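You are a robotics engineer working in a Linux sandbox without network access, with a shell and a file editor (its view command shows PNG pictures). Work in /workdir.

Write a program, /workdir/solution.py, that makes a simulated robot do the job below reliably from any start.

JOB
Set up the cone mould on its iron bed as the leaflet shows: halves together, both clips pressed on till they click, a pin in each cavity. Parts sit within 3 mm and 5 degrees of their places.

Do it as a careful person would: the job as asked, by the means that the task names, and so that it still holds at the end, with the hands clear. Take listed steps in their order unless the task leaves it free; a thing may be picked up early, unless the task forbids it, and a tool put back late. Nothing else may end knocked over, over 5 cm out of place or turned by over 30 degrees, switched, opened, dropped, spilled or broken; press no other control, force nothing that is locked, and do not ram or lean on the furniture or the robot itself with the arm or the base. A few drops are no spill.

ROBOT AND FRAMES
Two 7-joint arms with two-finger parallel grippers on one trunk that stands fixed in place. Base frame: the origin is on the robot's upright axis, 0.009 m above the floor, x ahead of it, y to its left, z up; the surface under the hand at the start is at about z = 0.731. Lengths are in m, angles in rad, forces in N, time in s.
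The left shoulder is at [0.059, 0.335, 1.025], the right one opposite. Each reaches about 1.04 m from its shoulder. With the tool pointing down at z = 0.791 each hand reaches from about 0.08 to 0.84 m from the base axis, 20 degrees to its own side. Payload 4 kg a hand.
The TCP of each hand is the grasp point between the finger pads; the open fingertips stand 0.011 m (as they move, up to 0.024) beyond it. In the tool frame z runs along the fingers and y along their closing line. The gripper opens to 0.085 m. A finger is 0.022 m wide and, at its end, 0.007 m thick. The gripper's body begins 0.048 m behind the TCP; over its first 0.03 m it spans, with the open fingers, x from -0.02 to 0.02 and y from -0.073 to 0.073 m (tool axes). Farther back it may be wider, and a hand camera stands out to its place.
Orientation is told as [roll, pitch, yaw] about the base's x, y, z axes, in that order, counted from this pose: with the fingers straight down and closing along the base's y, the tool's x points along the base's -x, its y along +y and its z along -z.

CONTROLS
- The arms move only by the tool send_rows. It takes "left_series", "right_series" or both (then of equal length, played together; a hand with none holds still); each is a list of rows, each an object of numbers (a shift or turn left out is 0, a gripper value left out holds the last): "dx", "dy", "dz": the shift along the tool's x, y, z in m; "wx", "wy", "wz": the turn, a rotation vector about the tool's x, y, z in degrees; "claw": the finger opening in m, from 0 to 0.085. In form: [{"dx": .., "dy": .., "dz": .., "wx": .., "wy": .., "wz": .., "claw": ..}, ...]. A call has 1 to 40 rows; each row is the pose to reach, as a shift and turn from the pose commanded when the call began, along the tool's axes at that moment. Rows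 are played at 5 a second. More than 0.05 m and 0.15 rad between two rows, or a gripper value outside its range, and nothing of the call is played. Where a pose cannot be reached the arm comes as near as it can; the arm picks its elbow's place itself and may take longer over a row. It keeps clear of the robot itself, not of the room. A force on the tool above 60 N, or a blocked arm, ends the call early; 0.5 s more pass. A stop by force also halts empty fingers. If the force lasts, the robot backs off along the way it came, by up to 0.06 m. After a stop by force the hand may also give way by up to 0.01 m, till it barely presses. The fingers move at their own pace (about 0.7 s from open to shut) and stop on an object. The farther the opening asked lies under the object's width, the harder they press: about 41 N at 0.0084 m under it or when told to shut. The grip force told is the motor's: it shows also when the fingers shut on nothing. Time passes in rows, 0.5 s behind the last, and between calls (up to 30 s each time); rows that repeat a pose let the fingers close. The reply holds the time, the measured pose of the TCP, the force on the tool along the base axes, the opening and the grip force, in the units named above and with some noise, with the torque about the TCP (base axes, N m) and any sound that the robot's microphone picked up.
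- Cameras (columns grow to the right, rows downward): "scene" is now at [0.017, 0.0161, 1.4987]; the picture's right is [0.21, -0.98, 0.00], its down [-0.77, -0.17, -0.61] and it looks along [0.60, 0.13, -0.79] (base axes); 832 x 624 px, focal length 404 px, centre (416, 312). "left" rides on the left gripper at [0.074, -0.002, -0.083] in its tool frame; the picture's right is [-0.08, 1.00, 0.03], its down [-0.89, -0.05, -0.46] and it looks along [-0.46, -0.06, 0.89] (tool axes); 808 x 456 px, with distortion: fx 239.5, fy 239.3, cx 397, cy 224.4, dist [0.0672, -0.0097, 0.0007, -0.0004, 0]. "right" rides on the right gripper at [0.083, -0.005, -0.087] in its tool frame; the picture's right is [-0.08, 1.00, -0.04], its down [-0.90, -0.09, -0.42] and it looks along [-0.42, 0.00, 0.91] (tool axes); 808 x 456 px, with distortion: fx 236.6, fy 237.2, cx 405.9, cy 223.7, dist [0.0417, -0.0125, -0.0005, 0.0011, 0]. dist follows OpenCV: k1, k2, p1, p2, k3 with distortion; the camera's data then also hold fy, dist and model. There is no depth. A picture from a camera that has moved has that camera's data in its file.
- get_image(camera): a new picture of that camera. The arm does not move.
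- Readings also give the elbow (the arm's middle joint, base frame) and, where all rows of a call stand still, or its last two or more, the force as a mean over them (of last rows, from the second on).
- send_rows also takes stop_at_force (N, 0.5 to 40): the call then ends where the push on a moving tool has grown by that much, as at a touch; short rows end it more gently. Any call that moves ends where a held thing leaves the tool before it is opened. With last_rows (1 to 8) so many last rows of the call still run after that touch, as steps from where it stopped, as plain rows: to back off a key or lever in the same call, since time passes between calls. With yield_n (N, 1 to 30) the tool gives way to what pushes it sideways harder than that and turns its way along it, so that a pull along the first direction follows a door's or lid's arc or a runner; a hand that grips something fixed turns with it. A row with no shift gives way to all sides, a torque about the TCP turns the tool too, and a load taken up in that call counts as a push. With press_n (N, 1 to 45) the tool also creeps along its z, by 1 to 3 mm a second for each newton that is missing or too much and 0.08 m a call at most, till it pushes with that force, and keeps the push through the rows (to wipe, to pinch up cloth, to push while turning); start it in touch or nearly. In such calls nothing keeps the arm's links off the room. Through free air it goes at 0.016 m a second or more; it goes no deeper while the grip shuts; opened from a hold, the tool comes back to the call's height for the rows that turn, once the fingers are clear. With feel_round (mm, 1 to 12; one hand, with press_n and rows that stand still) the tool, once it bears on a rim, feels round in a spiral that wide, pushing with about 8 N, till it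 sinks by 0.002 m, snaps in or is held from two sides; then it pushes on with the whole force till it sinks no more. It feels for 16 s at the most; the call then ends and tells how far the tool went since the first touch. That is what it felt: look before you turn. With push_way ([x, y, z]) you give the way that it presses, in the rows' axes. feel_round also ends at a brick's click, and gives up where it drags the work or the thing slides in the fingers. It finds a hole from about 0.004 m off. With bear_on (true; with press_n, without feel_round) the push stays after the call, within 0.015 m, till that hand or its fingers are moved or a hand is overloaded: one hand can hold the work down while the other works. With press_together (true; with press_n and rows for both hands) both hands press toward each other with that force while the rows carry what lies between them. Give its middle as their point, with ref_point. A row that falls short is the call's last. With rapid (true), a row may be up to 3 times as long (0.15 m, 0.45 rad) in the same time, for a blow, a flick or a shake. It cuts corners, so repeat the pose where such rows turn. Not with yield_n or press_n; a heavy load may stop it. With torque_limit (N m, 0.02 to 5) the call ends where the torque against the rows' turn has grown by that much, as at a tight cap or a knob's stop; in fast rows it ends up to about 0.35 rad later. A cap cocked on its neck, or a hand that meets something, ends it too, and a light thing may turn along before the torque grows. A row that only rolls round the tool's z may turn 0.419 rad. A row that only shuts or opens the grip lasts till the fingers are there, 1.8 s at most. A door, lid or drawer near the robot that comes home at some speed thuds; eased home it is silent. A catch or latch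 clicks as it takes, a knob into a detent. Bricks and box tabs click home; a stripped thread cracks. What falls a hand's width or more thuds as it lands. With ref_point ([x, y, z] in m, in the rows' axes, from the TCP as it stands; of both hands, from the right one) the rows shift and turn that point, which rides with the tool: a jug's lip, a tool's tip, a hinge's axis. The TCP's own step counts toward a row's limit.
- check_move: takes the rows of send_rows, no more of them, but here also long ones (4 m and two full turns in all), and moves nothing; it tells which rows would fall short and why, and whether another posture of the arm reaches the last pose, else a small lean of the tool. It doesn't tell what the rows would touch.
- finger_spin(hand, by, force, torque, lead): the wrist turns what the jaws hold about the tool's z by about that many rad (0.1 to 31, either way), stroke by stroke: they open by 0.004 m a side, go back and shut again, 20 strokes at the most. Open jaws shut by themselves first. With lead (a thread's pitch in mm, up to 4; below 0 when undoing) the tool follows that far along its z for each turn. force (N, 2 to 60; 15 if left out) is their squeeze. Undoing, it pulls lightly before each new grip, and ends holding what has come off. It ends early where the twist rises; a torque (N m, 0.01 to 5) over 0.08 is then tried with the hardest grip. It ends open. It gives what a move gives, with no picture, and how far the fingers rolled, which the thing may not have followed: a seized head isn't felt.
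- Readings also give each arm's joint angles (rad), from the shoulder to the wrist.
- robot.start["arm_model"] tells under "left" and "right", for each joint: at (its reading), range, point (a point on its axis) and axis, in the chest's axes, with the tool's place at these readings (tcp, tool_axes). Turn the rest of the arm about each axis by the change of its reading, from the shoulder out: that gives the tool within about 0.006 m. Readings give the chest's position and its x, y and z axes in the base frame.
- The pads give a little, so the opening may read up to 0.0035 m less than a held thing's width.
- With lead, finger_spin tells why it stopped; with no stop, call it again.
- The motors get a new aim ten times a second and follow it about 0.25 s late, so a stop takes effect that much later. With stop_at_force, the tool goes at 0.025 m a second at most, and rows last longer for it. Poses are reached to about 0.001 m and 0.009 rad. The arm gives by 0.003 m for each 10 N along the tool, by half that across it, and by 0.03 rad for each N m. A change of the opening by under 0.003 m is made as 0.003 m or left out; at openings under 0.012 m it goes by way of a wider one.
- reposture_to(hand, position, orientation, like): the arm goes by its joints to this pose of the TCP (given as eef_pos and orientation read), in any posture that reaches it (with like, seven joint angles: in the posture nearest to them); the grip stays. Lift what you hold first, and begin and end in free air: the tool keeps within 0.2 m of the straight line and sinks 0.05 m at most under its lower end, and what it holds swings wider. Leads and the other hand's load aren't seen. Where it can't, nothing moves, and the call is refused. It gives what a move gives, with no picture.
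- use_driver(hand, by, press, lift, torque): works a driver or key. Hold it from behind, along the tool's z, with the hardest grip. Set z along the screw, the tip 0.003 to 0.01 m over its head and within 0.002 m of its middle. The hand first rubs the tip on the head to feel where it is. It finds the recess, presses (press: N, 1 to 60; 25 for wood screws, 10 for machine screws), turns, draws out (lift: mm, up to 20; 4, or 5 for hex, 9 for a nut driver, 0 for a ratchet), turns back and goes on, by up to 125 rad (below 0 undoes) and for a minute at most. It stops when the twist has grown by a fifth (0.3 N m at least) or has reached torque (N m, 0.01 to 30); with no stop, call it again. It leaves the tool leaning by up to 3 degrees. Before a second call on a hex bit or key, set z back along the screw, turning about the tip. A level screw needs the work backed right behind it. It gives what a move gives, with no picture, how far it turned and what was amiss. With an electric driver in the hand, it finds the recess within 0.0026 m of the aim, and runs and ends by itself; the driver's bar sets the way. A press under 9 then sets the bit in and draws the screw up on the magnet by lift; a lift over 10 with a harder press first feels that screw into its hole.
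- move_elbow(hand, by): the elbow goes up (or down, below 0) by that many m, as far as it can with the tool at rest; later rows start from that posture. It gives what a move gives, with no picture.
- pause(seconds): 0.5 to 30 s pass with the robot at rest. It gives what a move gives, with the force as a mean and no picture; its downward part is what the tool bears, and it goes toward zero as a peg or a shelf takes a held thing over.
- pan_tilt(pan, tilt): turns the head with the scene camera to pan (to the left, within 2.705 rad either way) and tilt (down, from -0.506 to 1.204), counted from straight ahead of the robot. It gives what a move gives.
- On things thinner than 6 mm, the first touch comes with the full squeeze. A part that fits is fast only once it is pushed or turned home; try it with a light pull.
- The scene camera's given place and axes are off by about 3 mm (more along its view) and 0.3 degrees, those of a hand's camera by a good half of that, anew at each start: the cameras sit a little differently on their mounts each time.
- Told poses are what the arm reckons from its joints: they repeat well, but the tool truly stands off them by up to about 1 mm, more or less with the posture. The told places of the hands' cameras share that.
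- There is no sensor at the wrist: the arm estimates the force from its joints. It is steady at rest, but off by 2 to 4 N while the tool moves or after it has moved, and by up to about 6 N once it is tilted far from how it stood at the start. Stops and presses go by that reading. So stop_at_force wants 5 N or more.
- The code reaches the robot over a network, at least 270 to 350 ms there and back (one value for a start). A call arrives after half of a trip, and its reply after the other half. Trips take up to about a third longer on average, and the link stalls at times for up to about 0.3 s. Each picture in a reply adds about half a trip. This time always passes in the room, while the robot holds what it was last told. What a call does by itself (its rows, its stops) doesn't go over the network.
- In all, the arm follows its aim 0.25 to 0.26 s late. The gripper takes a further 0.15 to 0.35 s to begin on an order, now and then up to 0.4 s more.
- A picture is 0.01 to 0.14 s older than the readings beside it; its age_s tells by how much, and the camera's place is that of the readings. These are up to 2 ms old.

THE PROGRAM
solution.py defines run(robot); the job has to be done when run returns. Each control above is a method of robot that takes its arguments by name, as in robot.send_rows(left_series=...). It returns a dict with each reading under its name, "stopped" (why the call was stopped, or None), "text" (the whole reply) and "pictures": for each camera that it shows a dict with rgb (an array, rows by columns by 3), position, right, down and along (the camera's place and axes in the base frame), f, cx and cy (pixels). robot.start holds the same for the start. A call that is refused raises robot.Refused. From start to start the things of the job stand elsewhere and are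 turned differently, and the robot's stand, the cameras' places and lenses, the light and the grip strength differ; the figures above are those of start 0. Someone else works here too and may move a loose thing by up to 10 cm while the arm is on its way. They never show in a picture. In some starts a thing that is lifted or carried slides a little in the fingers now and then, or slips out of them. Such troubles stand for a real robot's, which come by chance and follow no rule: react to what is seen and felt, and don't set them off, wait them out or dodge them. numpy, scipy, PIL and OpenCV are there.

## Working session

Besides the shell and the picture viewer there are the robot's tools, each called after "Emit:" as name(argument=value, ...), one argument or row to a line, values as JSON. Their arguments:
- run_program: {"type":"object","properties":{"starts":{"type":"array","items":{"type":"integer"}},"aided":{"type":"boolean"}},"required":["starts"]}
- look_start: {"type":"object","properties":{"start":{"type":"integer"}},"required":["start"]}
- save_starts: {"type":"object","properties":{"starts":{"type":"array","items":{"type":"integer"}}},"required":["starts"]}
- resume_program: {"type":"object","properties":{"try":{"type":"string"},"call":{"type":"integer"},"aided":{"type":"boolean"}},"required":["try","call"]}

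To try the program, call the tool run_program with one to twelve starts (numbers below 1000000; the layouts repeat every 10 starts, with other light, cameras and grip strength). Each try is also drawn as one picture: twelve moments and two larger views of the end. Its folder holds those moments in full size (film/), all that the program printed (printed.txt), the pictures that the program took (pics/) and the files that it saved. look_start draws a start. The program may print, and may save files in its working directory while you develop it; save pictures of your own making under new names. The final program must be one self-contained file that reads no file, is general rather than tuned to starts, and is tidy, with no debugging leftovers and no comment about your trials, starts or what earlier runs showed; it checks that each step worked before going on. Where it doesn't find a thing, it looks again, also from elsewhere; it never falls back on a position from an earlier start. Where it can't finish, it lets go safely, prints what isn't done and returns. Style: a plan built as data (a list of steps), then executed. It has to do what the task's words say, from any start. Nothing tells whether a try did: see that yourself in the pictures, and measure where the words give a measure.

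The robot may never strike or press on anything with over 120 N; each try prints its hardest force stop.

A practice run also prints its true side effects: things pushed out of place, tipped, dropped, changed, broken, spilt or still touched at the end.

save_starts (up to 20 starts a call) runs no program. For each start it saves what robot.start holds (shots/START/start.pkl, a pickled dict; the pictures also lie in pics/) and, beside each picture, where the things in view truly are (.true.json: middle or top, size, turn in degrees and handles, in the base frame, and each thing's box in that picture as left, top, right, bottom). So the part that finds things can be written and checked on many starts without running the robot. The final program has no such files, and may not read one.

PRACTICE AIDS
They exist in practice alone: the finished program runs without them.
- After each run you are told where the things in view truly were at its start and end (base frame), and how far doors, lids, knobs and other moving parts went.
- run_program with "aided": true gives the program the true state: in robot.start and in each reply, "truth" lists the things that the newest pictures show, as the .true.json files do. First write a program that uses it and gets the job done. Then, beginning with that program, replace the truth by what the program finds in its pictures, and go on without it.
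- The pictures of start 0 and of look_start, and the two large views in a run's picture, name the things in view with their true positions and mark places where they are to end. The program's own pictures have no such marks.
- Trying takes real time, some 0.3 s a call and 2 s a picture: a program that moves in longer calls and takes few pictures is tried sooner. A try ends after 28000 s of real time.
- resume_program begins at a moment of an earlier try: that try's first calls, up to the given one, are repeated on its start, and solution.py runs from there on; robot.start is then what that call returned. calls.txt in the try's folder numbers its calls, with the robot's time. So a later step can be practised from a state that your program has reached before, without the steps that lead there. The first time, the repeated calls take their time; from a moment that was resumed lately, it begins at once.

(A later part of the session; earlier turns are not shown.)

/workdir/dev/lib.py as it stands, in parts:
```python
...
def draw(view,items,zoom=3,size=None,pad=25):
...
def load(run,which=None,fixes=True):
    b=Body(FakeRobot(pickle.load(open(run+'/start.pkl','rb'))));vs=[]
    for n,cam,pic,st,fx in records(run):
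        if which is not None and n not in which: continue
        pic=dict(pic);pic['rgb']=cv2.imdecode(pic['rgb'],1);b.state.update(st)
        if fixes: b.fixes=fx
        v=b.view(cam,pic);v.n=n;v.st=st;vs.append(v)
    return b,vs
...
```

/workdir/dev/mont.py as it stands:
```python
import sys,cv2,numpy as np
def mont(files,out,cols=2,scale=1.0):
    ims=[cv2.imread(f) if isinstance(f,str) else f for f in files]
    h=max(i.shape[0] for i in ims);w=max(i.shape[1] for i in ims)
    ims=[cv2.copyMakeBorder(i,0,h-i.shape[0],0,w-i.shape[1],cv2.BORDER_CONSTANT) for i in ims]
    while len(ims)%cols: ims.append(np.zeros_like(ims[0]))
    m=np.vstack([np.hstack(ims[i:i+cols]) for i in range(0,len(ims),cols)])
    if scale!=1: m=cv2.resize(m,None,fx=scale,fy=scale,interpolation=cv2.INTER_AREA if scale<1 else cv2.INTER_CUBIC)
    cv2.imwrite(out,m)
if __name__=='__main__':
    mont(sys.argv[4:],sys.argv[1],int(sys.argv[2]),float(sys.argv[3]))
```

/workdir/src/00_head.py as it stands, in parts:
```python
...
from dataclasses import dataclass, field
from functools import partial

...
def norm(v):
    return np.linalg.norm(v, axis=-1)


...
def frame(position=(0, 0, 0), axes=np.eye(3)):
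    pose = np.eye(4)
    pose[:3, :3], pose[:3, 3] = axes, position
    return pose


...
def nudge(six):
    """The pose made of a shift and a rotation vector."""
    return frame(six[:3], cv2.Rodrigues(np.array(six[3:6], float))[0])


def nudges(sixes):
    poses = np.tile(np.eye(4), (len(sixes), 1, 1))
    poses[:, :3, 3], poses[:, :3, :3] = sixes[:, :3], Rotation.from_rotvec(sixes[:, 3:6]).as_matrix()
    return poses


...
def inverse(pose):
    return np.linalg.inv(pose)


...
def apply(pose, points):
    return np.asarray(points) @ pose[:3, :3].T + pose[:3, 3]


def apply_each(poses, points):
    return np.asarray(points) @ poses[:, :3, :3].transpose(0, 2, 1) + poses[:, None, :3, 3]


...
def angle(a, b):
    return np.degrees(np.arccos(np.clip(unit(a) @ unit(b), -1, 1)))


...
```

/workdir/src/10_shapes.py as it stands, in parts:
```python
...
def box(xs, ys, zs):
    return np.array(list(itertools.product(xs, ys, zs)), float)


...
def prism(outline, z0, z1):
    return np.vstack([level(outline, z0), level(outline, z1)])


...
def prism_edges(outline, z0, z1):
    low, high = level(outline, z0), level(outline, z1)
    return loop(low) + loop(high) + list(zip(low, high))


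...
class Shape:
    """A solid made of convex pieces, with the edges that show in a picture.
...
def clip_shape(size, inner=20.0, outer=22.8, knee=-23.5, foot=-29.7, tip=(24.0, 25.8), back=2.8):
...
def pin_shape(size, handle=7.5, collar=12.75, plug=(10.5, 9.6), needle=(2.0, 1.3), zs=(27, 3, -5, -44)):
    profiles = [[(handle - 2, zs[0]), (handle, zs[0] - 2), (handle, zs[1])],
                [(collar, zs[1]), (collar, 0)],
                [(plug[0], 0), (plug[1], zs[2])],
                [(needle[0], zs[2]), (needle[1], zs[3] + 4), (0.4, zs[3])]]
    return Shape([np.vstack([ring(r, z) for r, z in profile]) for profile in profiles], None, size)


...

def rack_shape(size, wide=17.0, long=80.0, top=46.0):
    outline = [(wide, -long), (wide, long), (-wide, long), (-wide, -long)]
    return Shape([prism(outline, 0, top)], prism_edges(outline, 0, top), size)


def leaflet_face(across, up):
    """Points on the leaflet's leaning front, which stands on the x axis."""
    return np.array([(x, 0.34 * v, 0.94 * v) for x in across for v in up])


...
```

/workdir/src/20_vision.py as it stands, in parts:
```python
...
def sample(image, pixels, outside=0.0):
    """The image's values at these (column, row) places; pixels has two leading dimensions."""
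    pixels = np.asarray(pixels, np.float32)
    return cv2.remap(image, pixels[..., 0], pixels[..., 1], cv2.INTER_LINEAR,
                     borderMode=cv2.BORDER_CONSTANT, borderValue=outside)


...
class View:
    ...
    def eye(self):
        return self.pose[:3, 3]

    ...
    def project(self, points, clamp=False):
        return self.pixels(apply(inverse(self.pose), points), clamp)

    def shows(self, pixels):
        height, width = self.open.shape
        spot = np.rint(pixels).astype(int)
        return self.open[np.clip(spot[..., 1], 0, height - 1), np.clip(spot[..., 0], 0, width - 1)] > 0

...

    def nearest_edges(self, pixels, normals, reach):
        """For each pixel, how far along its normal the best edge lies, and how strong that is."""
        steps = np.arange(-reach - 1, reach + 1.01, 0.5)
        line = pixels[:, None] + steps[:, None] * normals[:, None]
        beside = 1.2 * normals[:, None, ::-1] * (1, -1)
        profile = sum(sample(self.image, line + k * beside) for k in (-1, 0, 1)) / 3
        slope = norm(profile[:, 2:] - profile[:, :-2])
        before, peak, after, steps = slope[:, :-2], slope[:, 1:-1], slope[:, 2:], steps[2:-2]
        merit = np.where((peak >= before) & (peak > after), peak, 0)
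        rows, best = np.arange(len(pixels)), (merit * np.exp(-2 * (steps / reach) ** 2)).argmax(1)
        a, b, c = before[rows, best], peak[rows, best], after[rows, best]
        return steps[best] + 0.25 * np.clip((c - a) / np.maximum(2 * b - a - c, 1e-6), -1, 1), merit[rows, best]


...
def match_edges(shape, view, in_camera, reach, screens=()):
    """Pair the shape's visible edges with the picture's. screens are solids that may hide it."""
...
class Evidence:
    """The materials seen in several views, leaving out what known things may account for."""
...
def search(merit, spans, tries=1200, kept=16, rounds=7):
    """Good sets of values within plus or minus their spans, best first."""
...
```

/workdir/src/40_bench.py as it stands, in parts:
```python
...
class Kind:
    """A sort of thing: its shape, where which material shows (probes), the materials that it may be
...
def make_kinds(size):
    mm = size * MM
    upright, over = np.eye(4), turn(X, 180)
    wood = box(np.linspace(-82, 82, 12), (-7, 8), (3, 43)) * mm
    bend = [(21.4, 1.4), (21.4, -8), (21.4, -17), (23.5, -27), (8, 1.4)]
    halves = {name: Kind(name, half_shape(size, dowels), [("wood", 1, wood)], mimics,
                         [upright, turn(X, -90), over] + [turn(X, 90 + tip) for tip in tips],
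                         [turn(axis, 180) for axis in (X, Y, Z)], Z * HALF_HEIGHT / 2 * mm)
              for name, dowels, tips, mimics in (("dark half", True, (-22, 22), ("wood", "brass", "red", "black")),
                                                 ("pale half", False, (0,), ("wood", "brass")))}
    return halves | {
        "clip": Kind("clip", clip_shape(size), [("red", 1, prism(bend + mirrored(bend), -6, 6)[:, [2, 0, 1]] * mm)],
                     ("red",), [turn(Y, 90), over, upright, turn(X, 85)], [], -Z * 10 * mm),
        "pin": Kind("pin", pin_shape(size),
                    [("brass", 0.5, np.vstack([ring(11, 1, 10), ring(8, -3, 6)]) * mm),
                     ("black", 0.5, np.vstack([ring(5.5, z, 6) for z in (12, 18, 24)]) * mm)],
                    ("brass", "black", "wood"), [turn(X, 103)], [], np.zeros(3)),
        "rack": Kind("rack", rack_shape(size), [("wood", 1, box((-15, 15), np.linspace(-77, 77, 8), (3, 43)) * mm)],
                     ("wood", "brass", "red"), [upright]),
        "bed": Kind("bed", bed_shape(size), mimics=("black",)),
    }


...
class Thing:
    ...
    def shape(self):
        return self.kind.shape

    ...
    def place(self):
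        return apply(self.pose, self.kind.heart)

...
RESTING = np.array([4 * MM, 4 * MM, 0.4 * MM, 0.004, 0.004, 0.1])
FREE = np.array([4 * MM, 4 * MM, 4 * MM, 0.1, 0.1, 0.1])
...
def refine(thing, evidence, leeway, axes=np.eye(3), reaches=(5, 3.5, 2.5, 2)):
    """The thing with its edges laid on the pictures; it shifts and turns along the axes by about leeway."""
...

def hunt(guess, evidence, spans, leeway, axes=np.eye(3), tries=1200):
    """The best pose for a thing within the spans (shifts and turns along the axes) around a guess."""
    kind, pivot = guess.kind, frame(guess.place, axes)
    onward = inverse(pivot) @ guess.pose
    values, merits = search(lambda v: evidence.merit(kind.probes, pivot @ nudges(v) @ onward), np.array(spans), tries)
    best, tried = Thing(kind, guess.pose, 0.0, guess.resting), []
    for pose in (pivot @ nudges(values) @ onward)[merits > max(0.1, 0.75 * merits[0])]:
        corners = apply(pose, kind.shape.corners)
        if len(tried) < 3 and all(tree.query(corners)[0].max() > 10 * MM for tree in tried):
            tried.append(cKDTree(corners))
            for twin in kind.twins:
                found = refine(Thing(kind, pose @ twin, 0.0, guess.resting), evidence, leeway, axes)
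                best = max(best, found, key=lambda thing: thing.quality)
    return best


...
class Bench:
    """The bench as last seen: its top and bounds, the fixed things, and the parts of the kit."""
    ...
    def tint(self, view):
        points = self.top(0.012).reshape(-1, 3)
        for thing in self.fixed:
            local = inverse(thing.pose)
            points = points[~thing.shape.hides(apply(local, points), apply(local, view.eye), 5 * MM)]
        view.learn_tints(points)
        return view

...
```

View /workdir/pics/a.png

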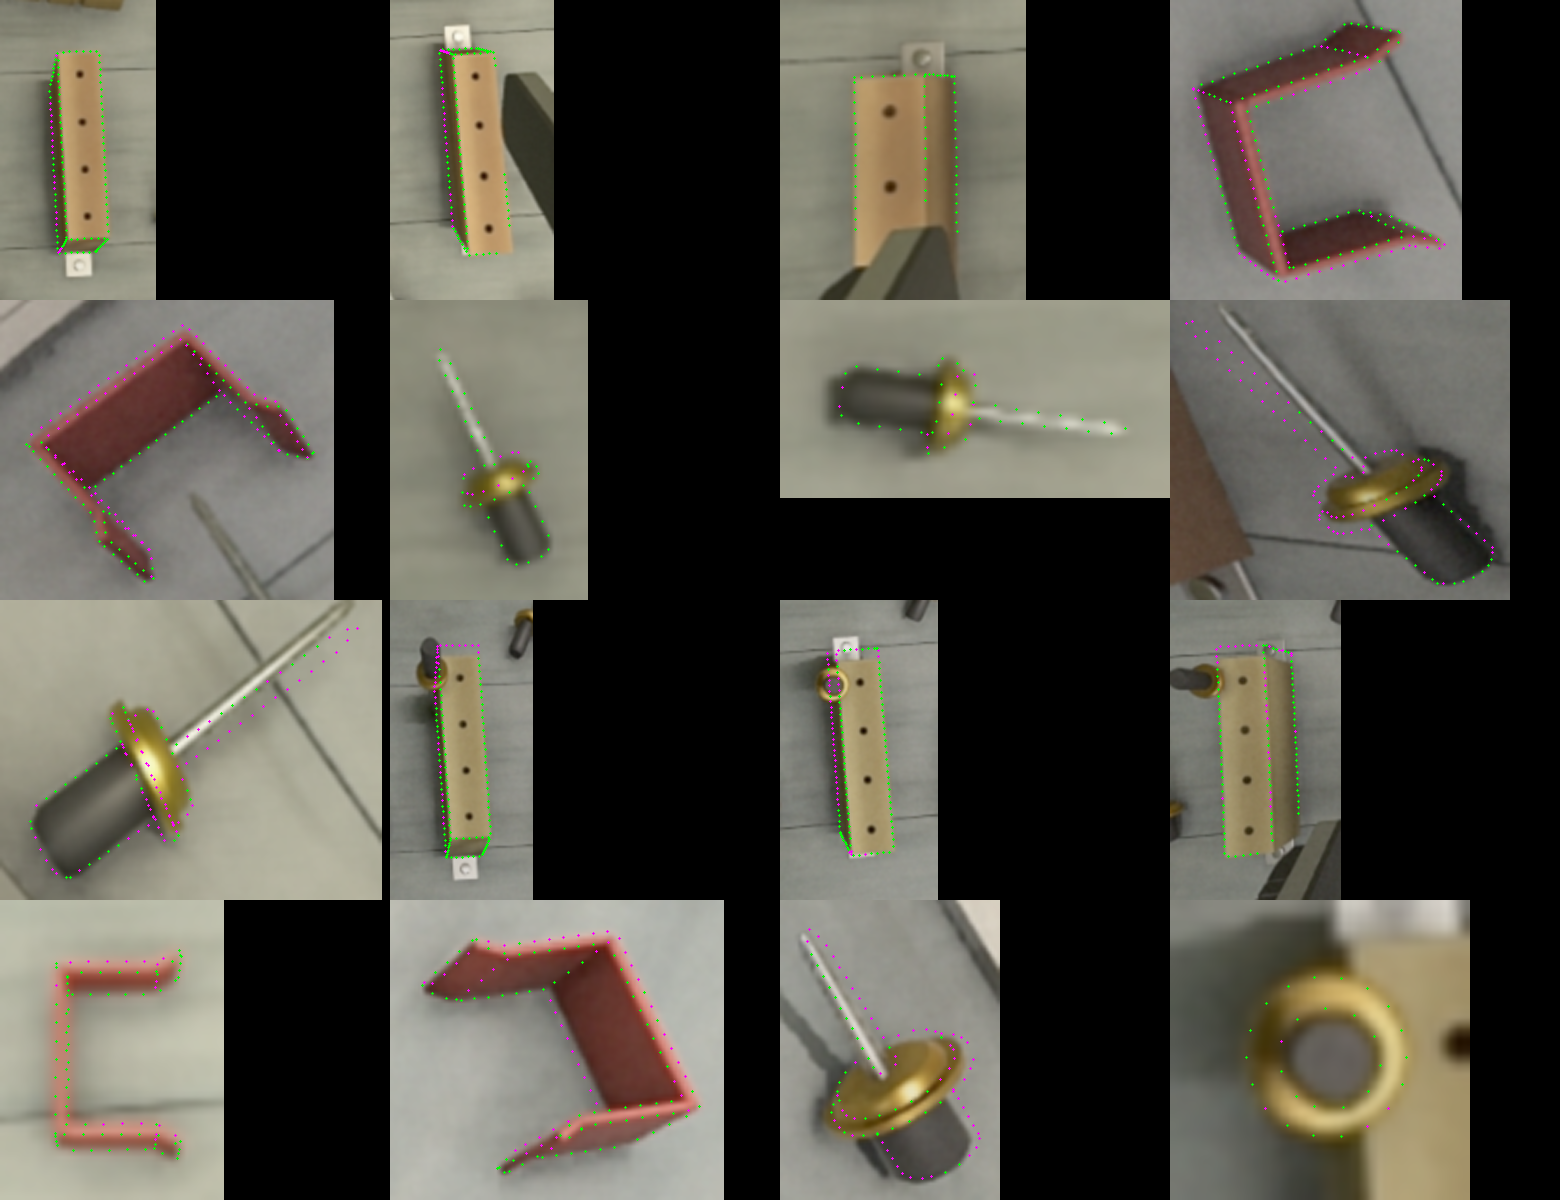

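```bash
cd /workdir && python3 - <<'E'
s=open('src/20_vision.py').read()
s=s.replace('''    def nearest_edges(self''','''    @cached_property
    def slopes(self):
        """Edge strength, capped, as a vector at twice the angle of the edge's normal."""
        smooth = cv2.GaussianBlur(np.log(self.image + 12), (0, 0), 0.7)
        doubled = (((cv2.Sobel(smooth, cv2.CV_32F, 1, 0) + 1j * cv2.Sobel(smooth, cv2.CV_32F, 0, 1)) / 8) ** 2).mean(2)
        doubled /= np.abs(doubled) + 0.05 ** 2
        return cv2.GaussianBlur(np.dstack([doubled.real, doubled.imag]).astype(np.float32), (0, 0), 0.7)

    def nearest_edges(self''')
open('src/20_vision.py','w').write(s)
s=open('src/00_head.py').read().replace("import partial","import cached_property, partial");open('src/00_head.py','w').write(s)
s=open('src/10_shapes.py').read()
a=s.index('def rack_shape');b=s.index('def leaflet_face')
s=s[:a]+'''def rack_shape(size):
    end = 76.5 / size
    outline = [(17, -end), (17, end), (-17, end), (-17, -end)]
    return Shape([prism(outline, 0, 46), box((-10, 10), (-end - 20, end + 20), (0, 6))], prism_edges(outline, 0, 46), size)


'''+s[b:]
open('src/10_shapes.py','w').write(s)
s=open('src/40_bench.py').read()
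s=s.replace("np.linspace(-77, 77, 8)","np.linspace(-73, 73, 8)")
a=s.index('def hunt(')
s=s[:a]+'''def polish(thing, evidence, leeway, axes=np.eye(3)):
    """Like refine, but first tries all poses within the leeway, so that no nearer edge can mislead it."""
    pivot = frame(thing.place, axes)
    onward = inverse(pivot) @ thing.pose
    screens = [(other.shape, other.pose) for other in evidence.known]
    matches = [(view, match_edges(thing.shape, view, inverse(view.pose) @ thing.pose, 1, screens)) for view in evidence.views]
    matches = [(view, match) for view, match in matches if len(match.points) > 5]
    if not matches:
        return Thing(thing.kind, thing.pose, 0.0, thing.resting)

    def merit(values):
        poses, total = pivot @ nudges(values) @ onward, []
        for view, match in matches:
            some = slice(None, None, len(match.points) // 150 + 1)
            doubled = (match.normals[some] @ (1, 1j)) ** 2
            slopes = sample(view.slopes, view.project(apply_each(poses, match.points[some])))
            total.append(slopes[..., 0] * doubled.real + slopes[..., 1] * doubled.imag)
        return (np.maximum(np.hstack(total), 0).mean(1) + 0.3 * evidence.merit(thing.kind.probes, poses)
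                - 0.01 * norm(values / leeway) ** 2)

    best = search(merit, np.asarray(leeway), tries=1000, kept=8, rounds=8)[0][0]
    return refine(Thing(thing.kind, pivot @ nudge(best) @ onward, 0.0, thing.resting), evidence, np.asarray(leeway) / 4,
                  axes, (2.5, 2, 2))


'''+s[a:]
open('src/40_bench.py','w').write(s)
E
cat > dev/ex7.py <<'E'
from lib import *
C=pickle.load(open('dev/cal6.pkl','rb'));F=pickle.load(open('dev/found.pkl','rb'))
ims=[];keep=[]
for st in (20,21,22,23,24,29):
    b,vs=load(f'runs/006_start{st}')
    pose,size,ps=C[st]
    for v,p in zip(vs,ps):v.pose=p
    B=Bench(pose,size)
    for v in vs:B.tint(v)
    for n,P in F[st%10][2]:
        if n in('pin','clip'):
            t=polish(Thing(B.kinds[n],P),Evidence(vs[:7]),FREE*1.5)
            for v in sorted([v for v in vs if v.shows(v.project(apply(t.pose,t.shape.corners))).all()],key=lambda v:norm(v.eye-t.place))[:2]:
              if norm(v.eye-t.place)<0.26:
                t0=time.time();t2=polish(t,Evidence([v]),RESTING);print('  ',n,round(t.quality,2),round(t2.quality,2),((t2.place-t.place)*1e3).round(1),round((t.place[2]-B.z)*1e3,1),angle(t.pose[:3,2],Z).round(1),round(time.time()-t0,2))
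                keep.append((np.ptp(v.project(apply(t.pose,t.shape.corners)),axis=0).max(),n,t2,v,size))
keep.sort(key=lambda k:-k[0])
for kind,mk,P0 in(('pin',lambda s,p:pin_shape(s,p[0],p[1],p[2:4],p[4:6],p[6:10]),[7.5,12.75,10.5,9.6,2,1.3,27,3,-5,-44]),('clip',lambda s,p:clip_shape(s,p[0],p[1],p[2],p[3],p[4:6],p[6]),[20,22.8,-23.5,-29.7,24,25.8,2.8])):
    K=[k for k in keep if k[1]==kind][:10];P0=np.array(P0,float)
    def score(p,upd=False):
        tot=0
        for _,n,t,v,s in K:
            r=refine(Thing(Kind(n,mk(s,p),heart=t.kind.heart),t.pose),Evidence([v]),FREE/8,reaches=(2.5,2))
            tot+=r.quality
            if upd:t.pose=r.pose
        return tot/len(K)
    best=score(P0,True);print(best)
    for step in(0.8,0.4,0.4,0.2):
        for i in range(len(P0)):
            for sg in(1,-1):
                p=P0.copy();p[i]+=sg*step;sc=score(p)
                if sc>best:best,P0=sc,p;break
        best=score(P0,True);print(kind,best,P0)
    for _,n,t,v,s in K[:6]:ims.append(draw(v,[(mk(s,P0),t.pose)],size=(390,300),pad=8))
mont(ims,'pics/a.png',4)
E
python3 dev/ex7.py | tail -32
```

```text
   clip 0.62 0.59 [ 1.6 -1.   0. ] 8.7 92.0 0.05
   clip 0.62 0.66 [ 0.3 -0.4  0. ] 8.7 92.0 0.06
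   pin 0.63 0.5 [ 0.7 -0.6 -0. ] 14.3 104.0 0.06
   pin 0.63 0.57 [ 0.4  0.2 -0. ] 13.7 104.1 0.04
   pin 0.63 0.54 [ 0.5  0.3 -0. ] 13.7 104.1 0.06
   clip 0.62 0.66 [ 0.3  0.4 -0. ] 9.3 91.2 0.06
   clip 0.62 0.61 [ 1.5 -0.3 -0.1] 9.3 91.2 0.06
   pin 0.67 0.55 [ 0.   0.3 -0.1] 12.6 102.8 0.06
   pin 0.67 0.53 [-0.3  0.7 -0.1] 12.6 102.8 0.06
   clip 0.61 0.51 [ 0.5  0.1 -0.1] 8.6 89.7 0.06
   clip 0.61 0.51 [ 0.7  0.1 -0.2] 8.6 89.7 0.06
   pin 0.68 0.5 [ 0.2 -1.1 -0. ] 12.8 103.2 0.05
   pin 0.68 0.45 [-0.4 -0.  -0. ] 12.8 103.2 0.05
   pin 0.64 0.54 [ 1.2 -0.5  0.1] 12.6 104.1 0.05
   pin 0.64 0.58 [ 1.3 -0.2 -0.1] 12.3 103.2 0.05
   pin 0.64 0.38 [2.8 0.9 0.1] 12.3 103.2 0.07
   pin 0.7 0.58 [-1.3  0.3  0.1] 13.1 103.4 0.06
   pin 0.7 0.52 [1.8 0.1 0.1] 13.1 103.4 0.05
   clip 0.6 0.53 [0.6 0.1 0.1] 8.4 88.8 0.05
   clip 0.6 0.53 [ 0.2  0.6 -0. ] 8.4 88.8 0.05
   pin 0.68 0.47 [ 0.   1.1 -0. ] 12.0 103.3 0.05
   pin 0.68 0.44 [ 0.4 -0.7  0. ] 12.0 103.3 0.05
0.5148325172651536
pin 0.5687329127436912 [  7.5   12.75  10.5    8.8    2.     1.3   27.     2.2   -4.2  -44.  ]
pin 0.6083489659994082 [  7.1   13.15  10.9    8.8    2.4    1.7   27.4    2.6   -3.8  -44.  ]
pin 0.6374065887959384 [  7.1   12.75  10.9    8.8    2.     1.7   27.4    3.    -3.8  -44.  ]
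pin 0.6432864742222856 [  7.1   12.75  10.7    9.     2.2    1.5   27.4    3.2   -3.8  -44.  ]
0.5871244936421777
clip 0.6712026760891743 [ 20.8  22.  -23.5 -29.7  24.   25.8   2.8]
clip 0.7085631808614477 [ 20.4  22.4 -23.5 -29.7  24.   25.8   2.4]
clip 0.7348509038088982 [ 20.8  22.4 -23.9 -29.7  23.6  25.8   2.4]
clip 0.7425614462748624 [ 20.6  22.4 -23.7 -29.7  23.6  25.8   2.4]
```

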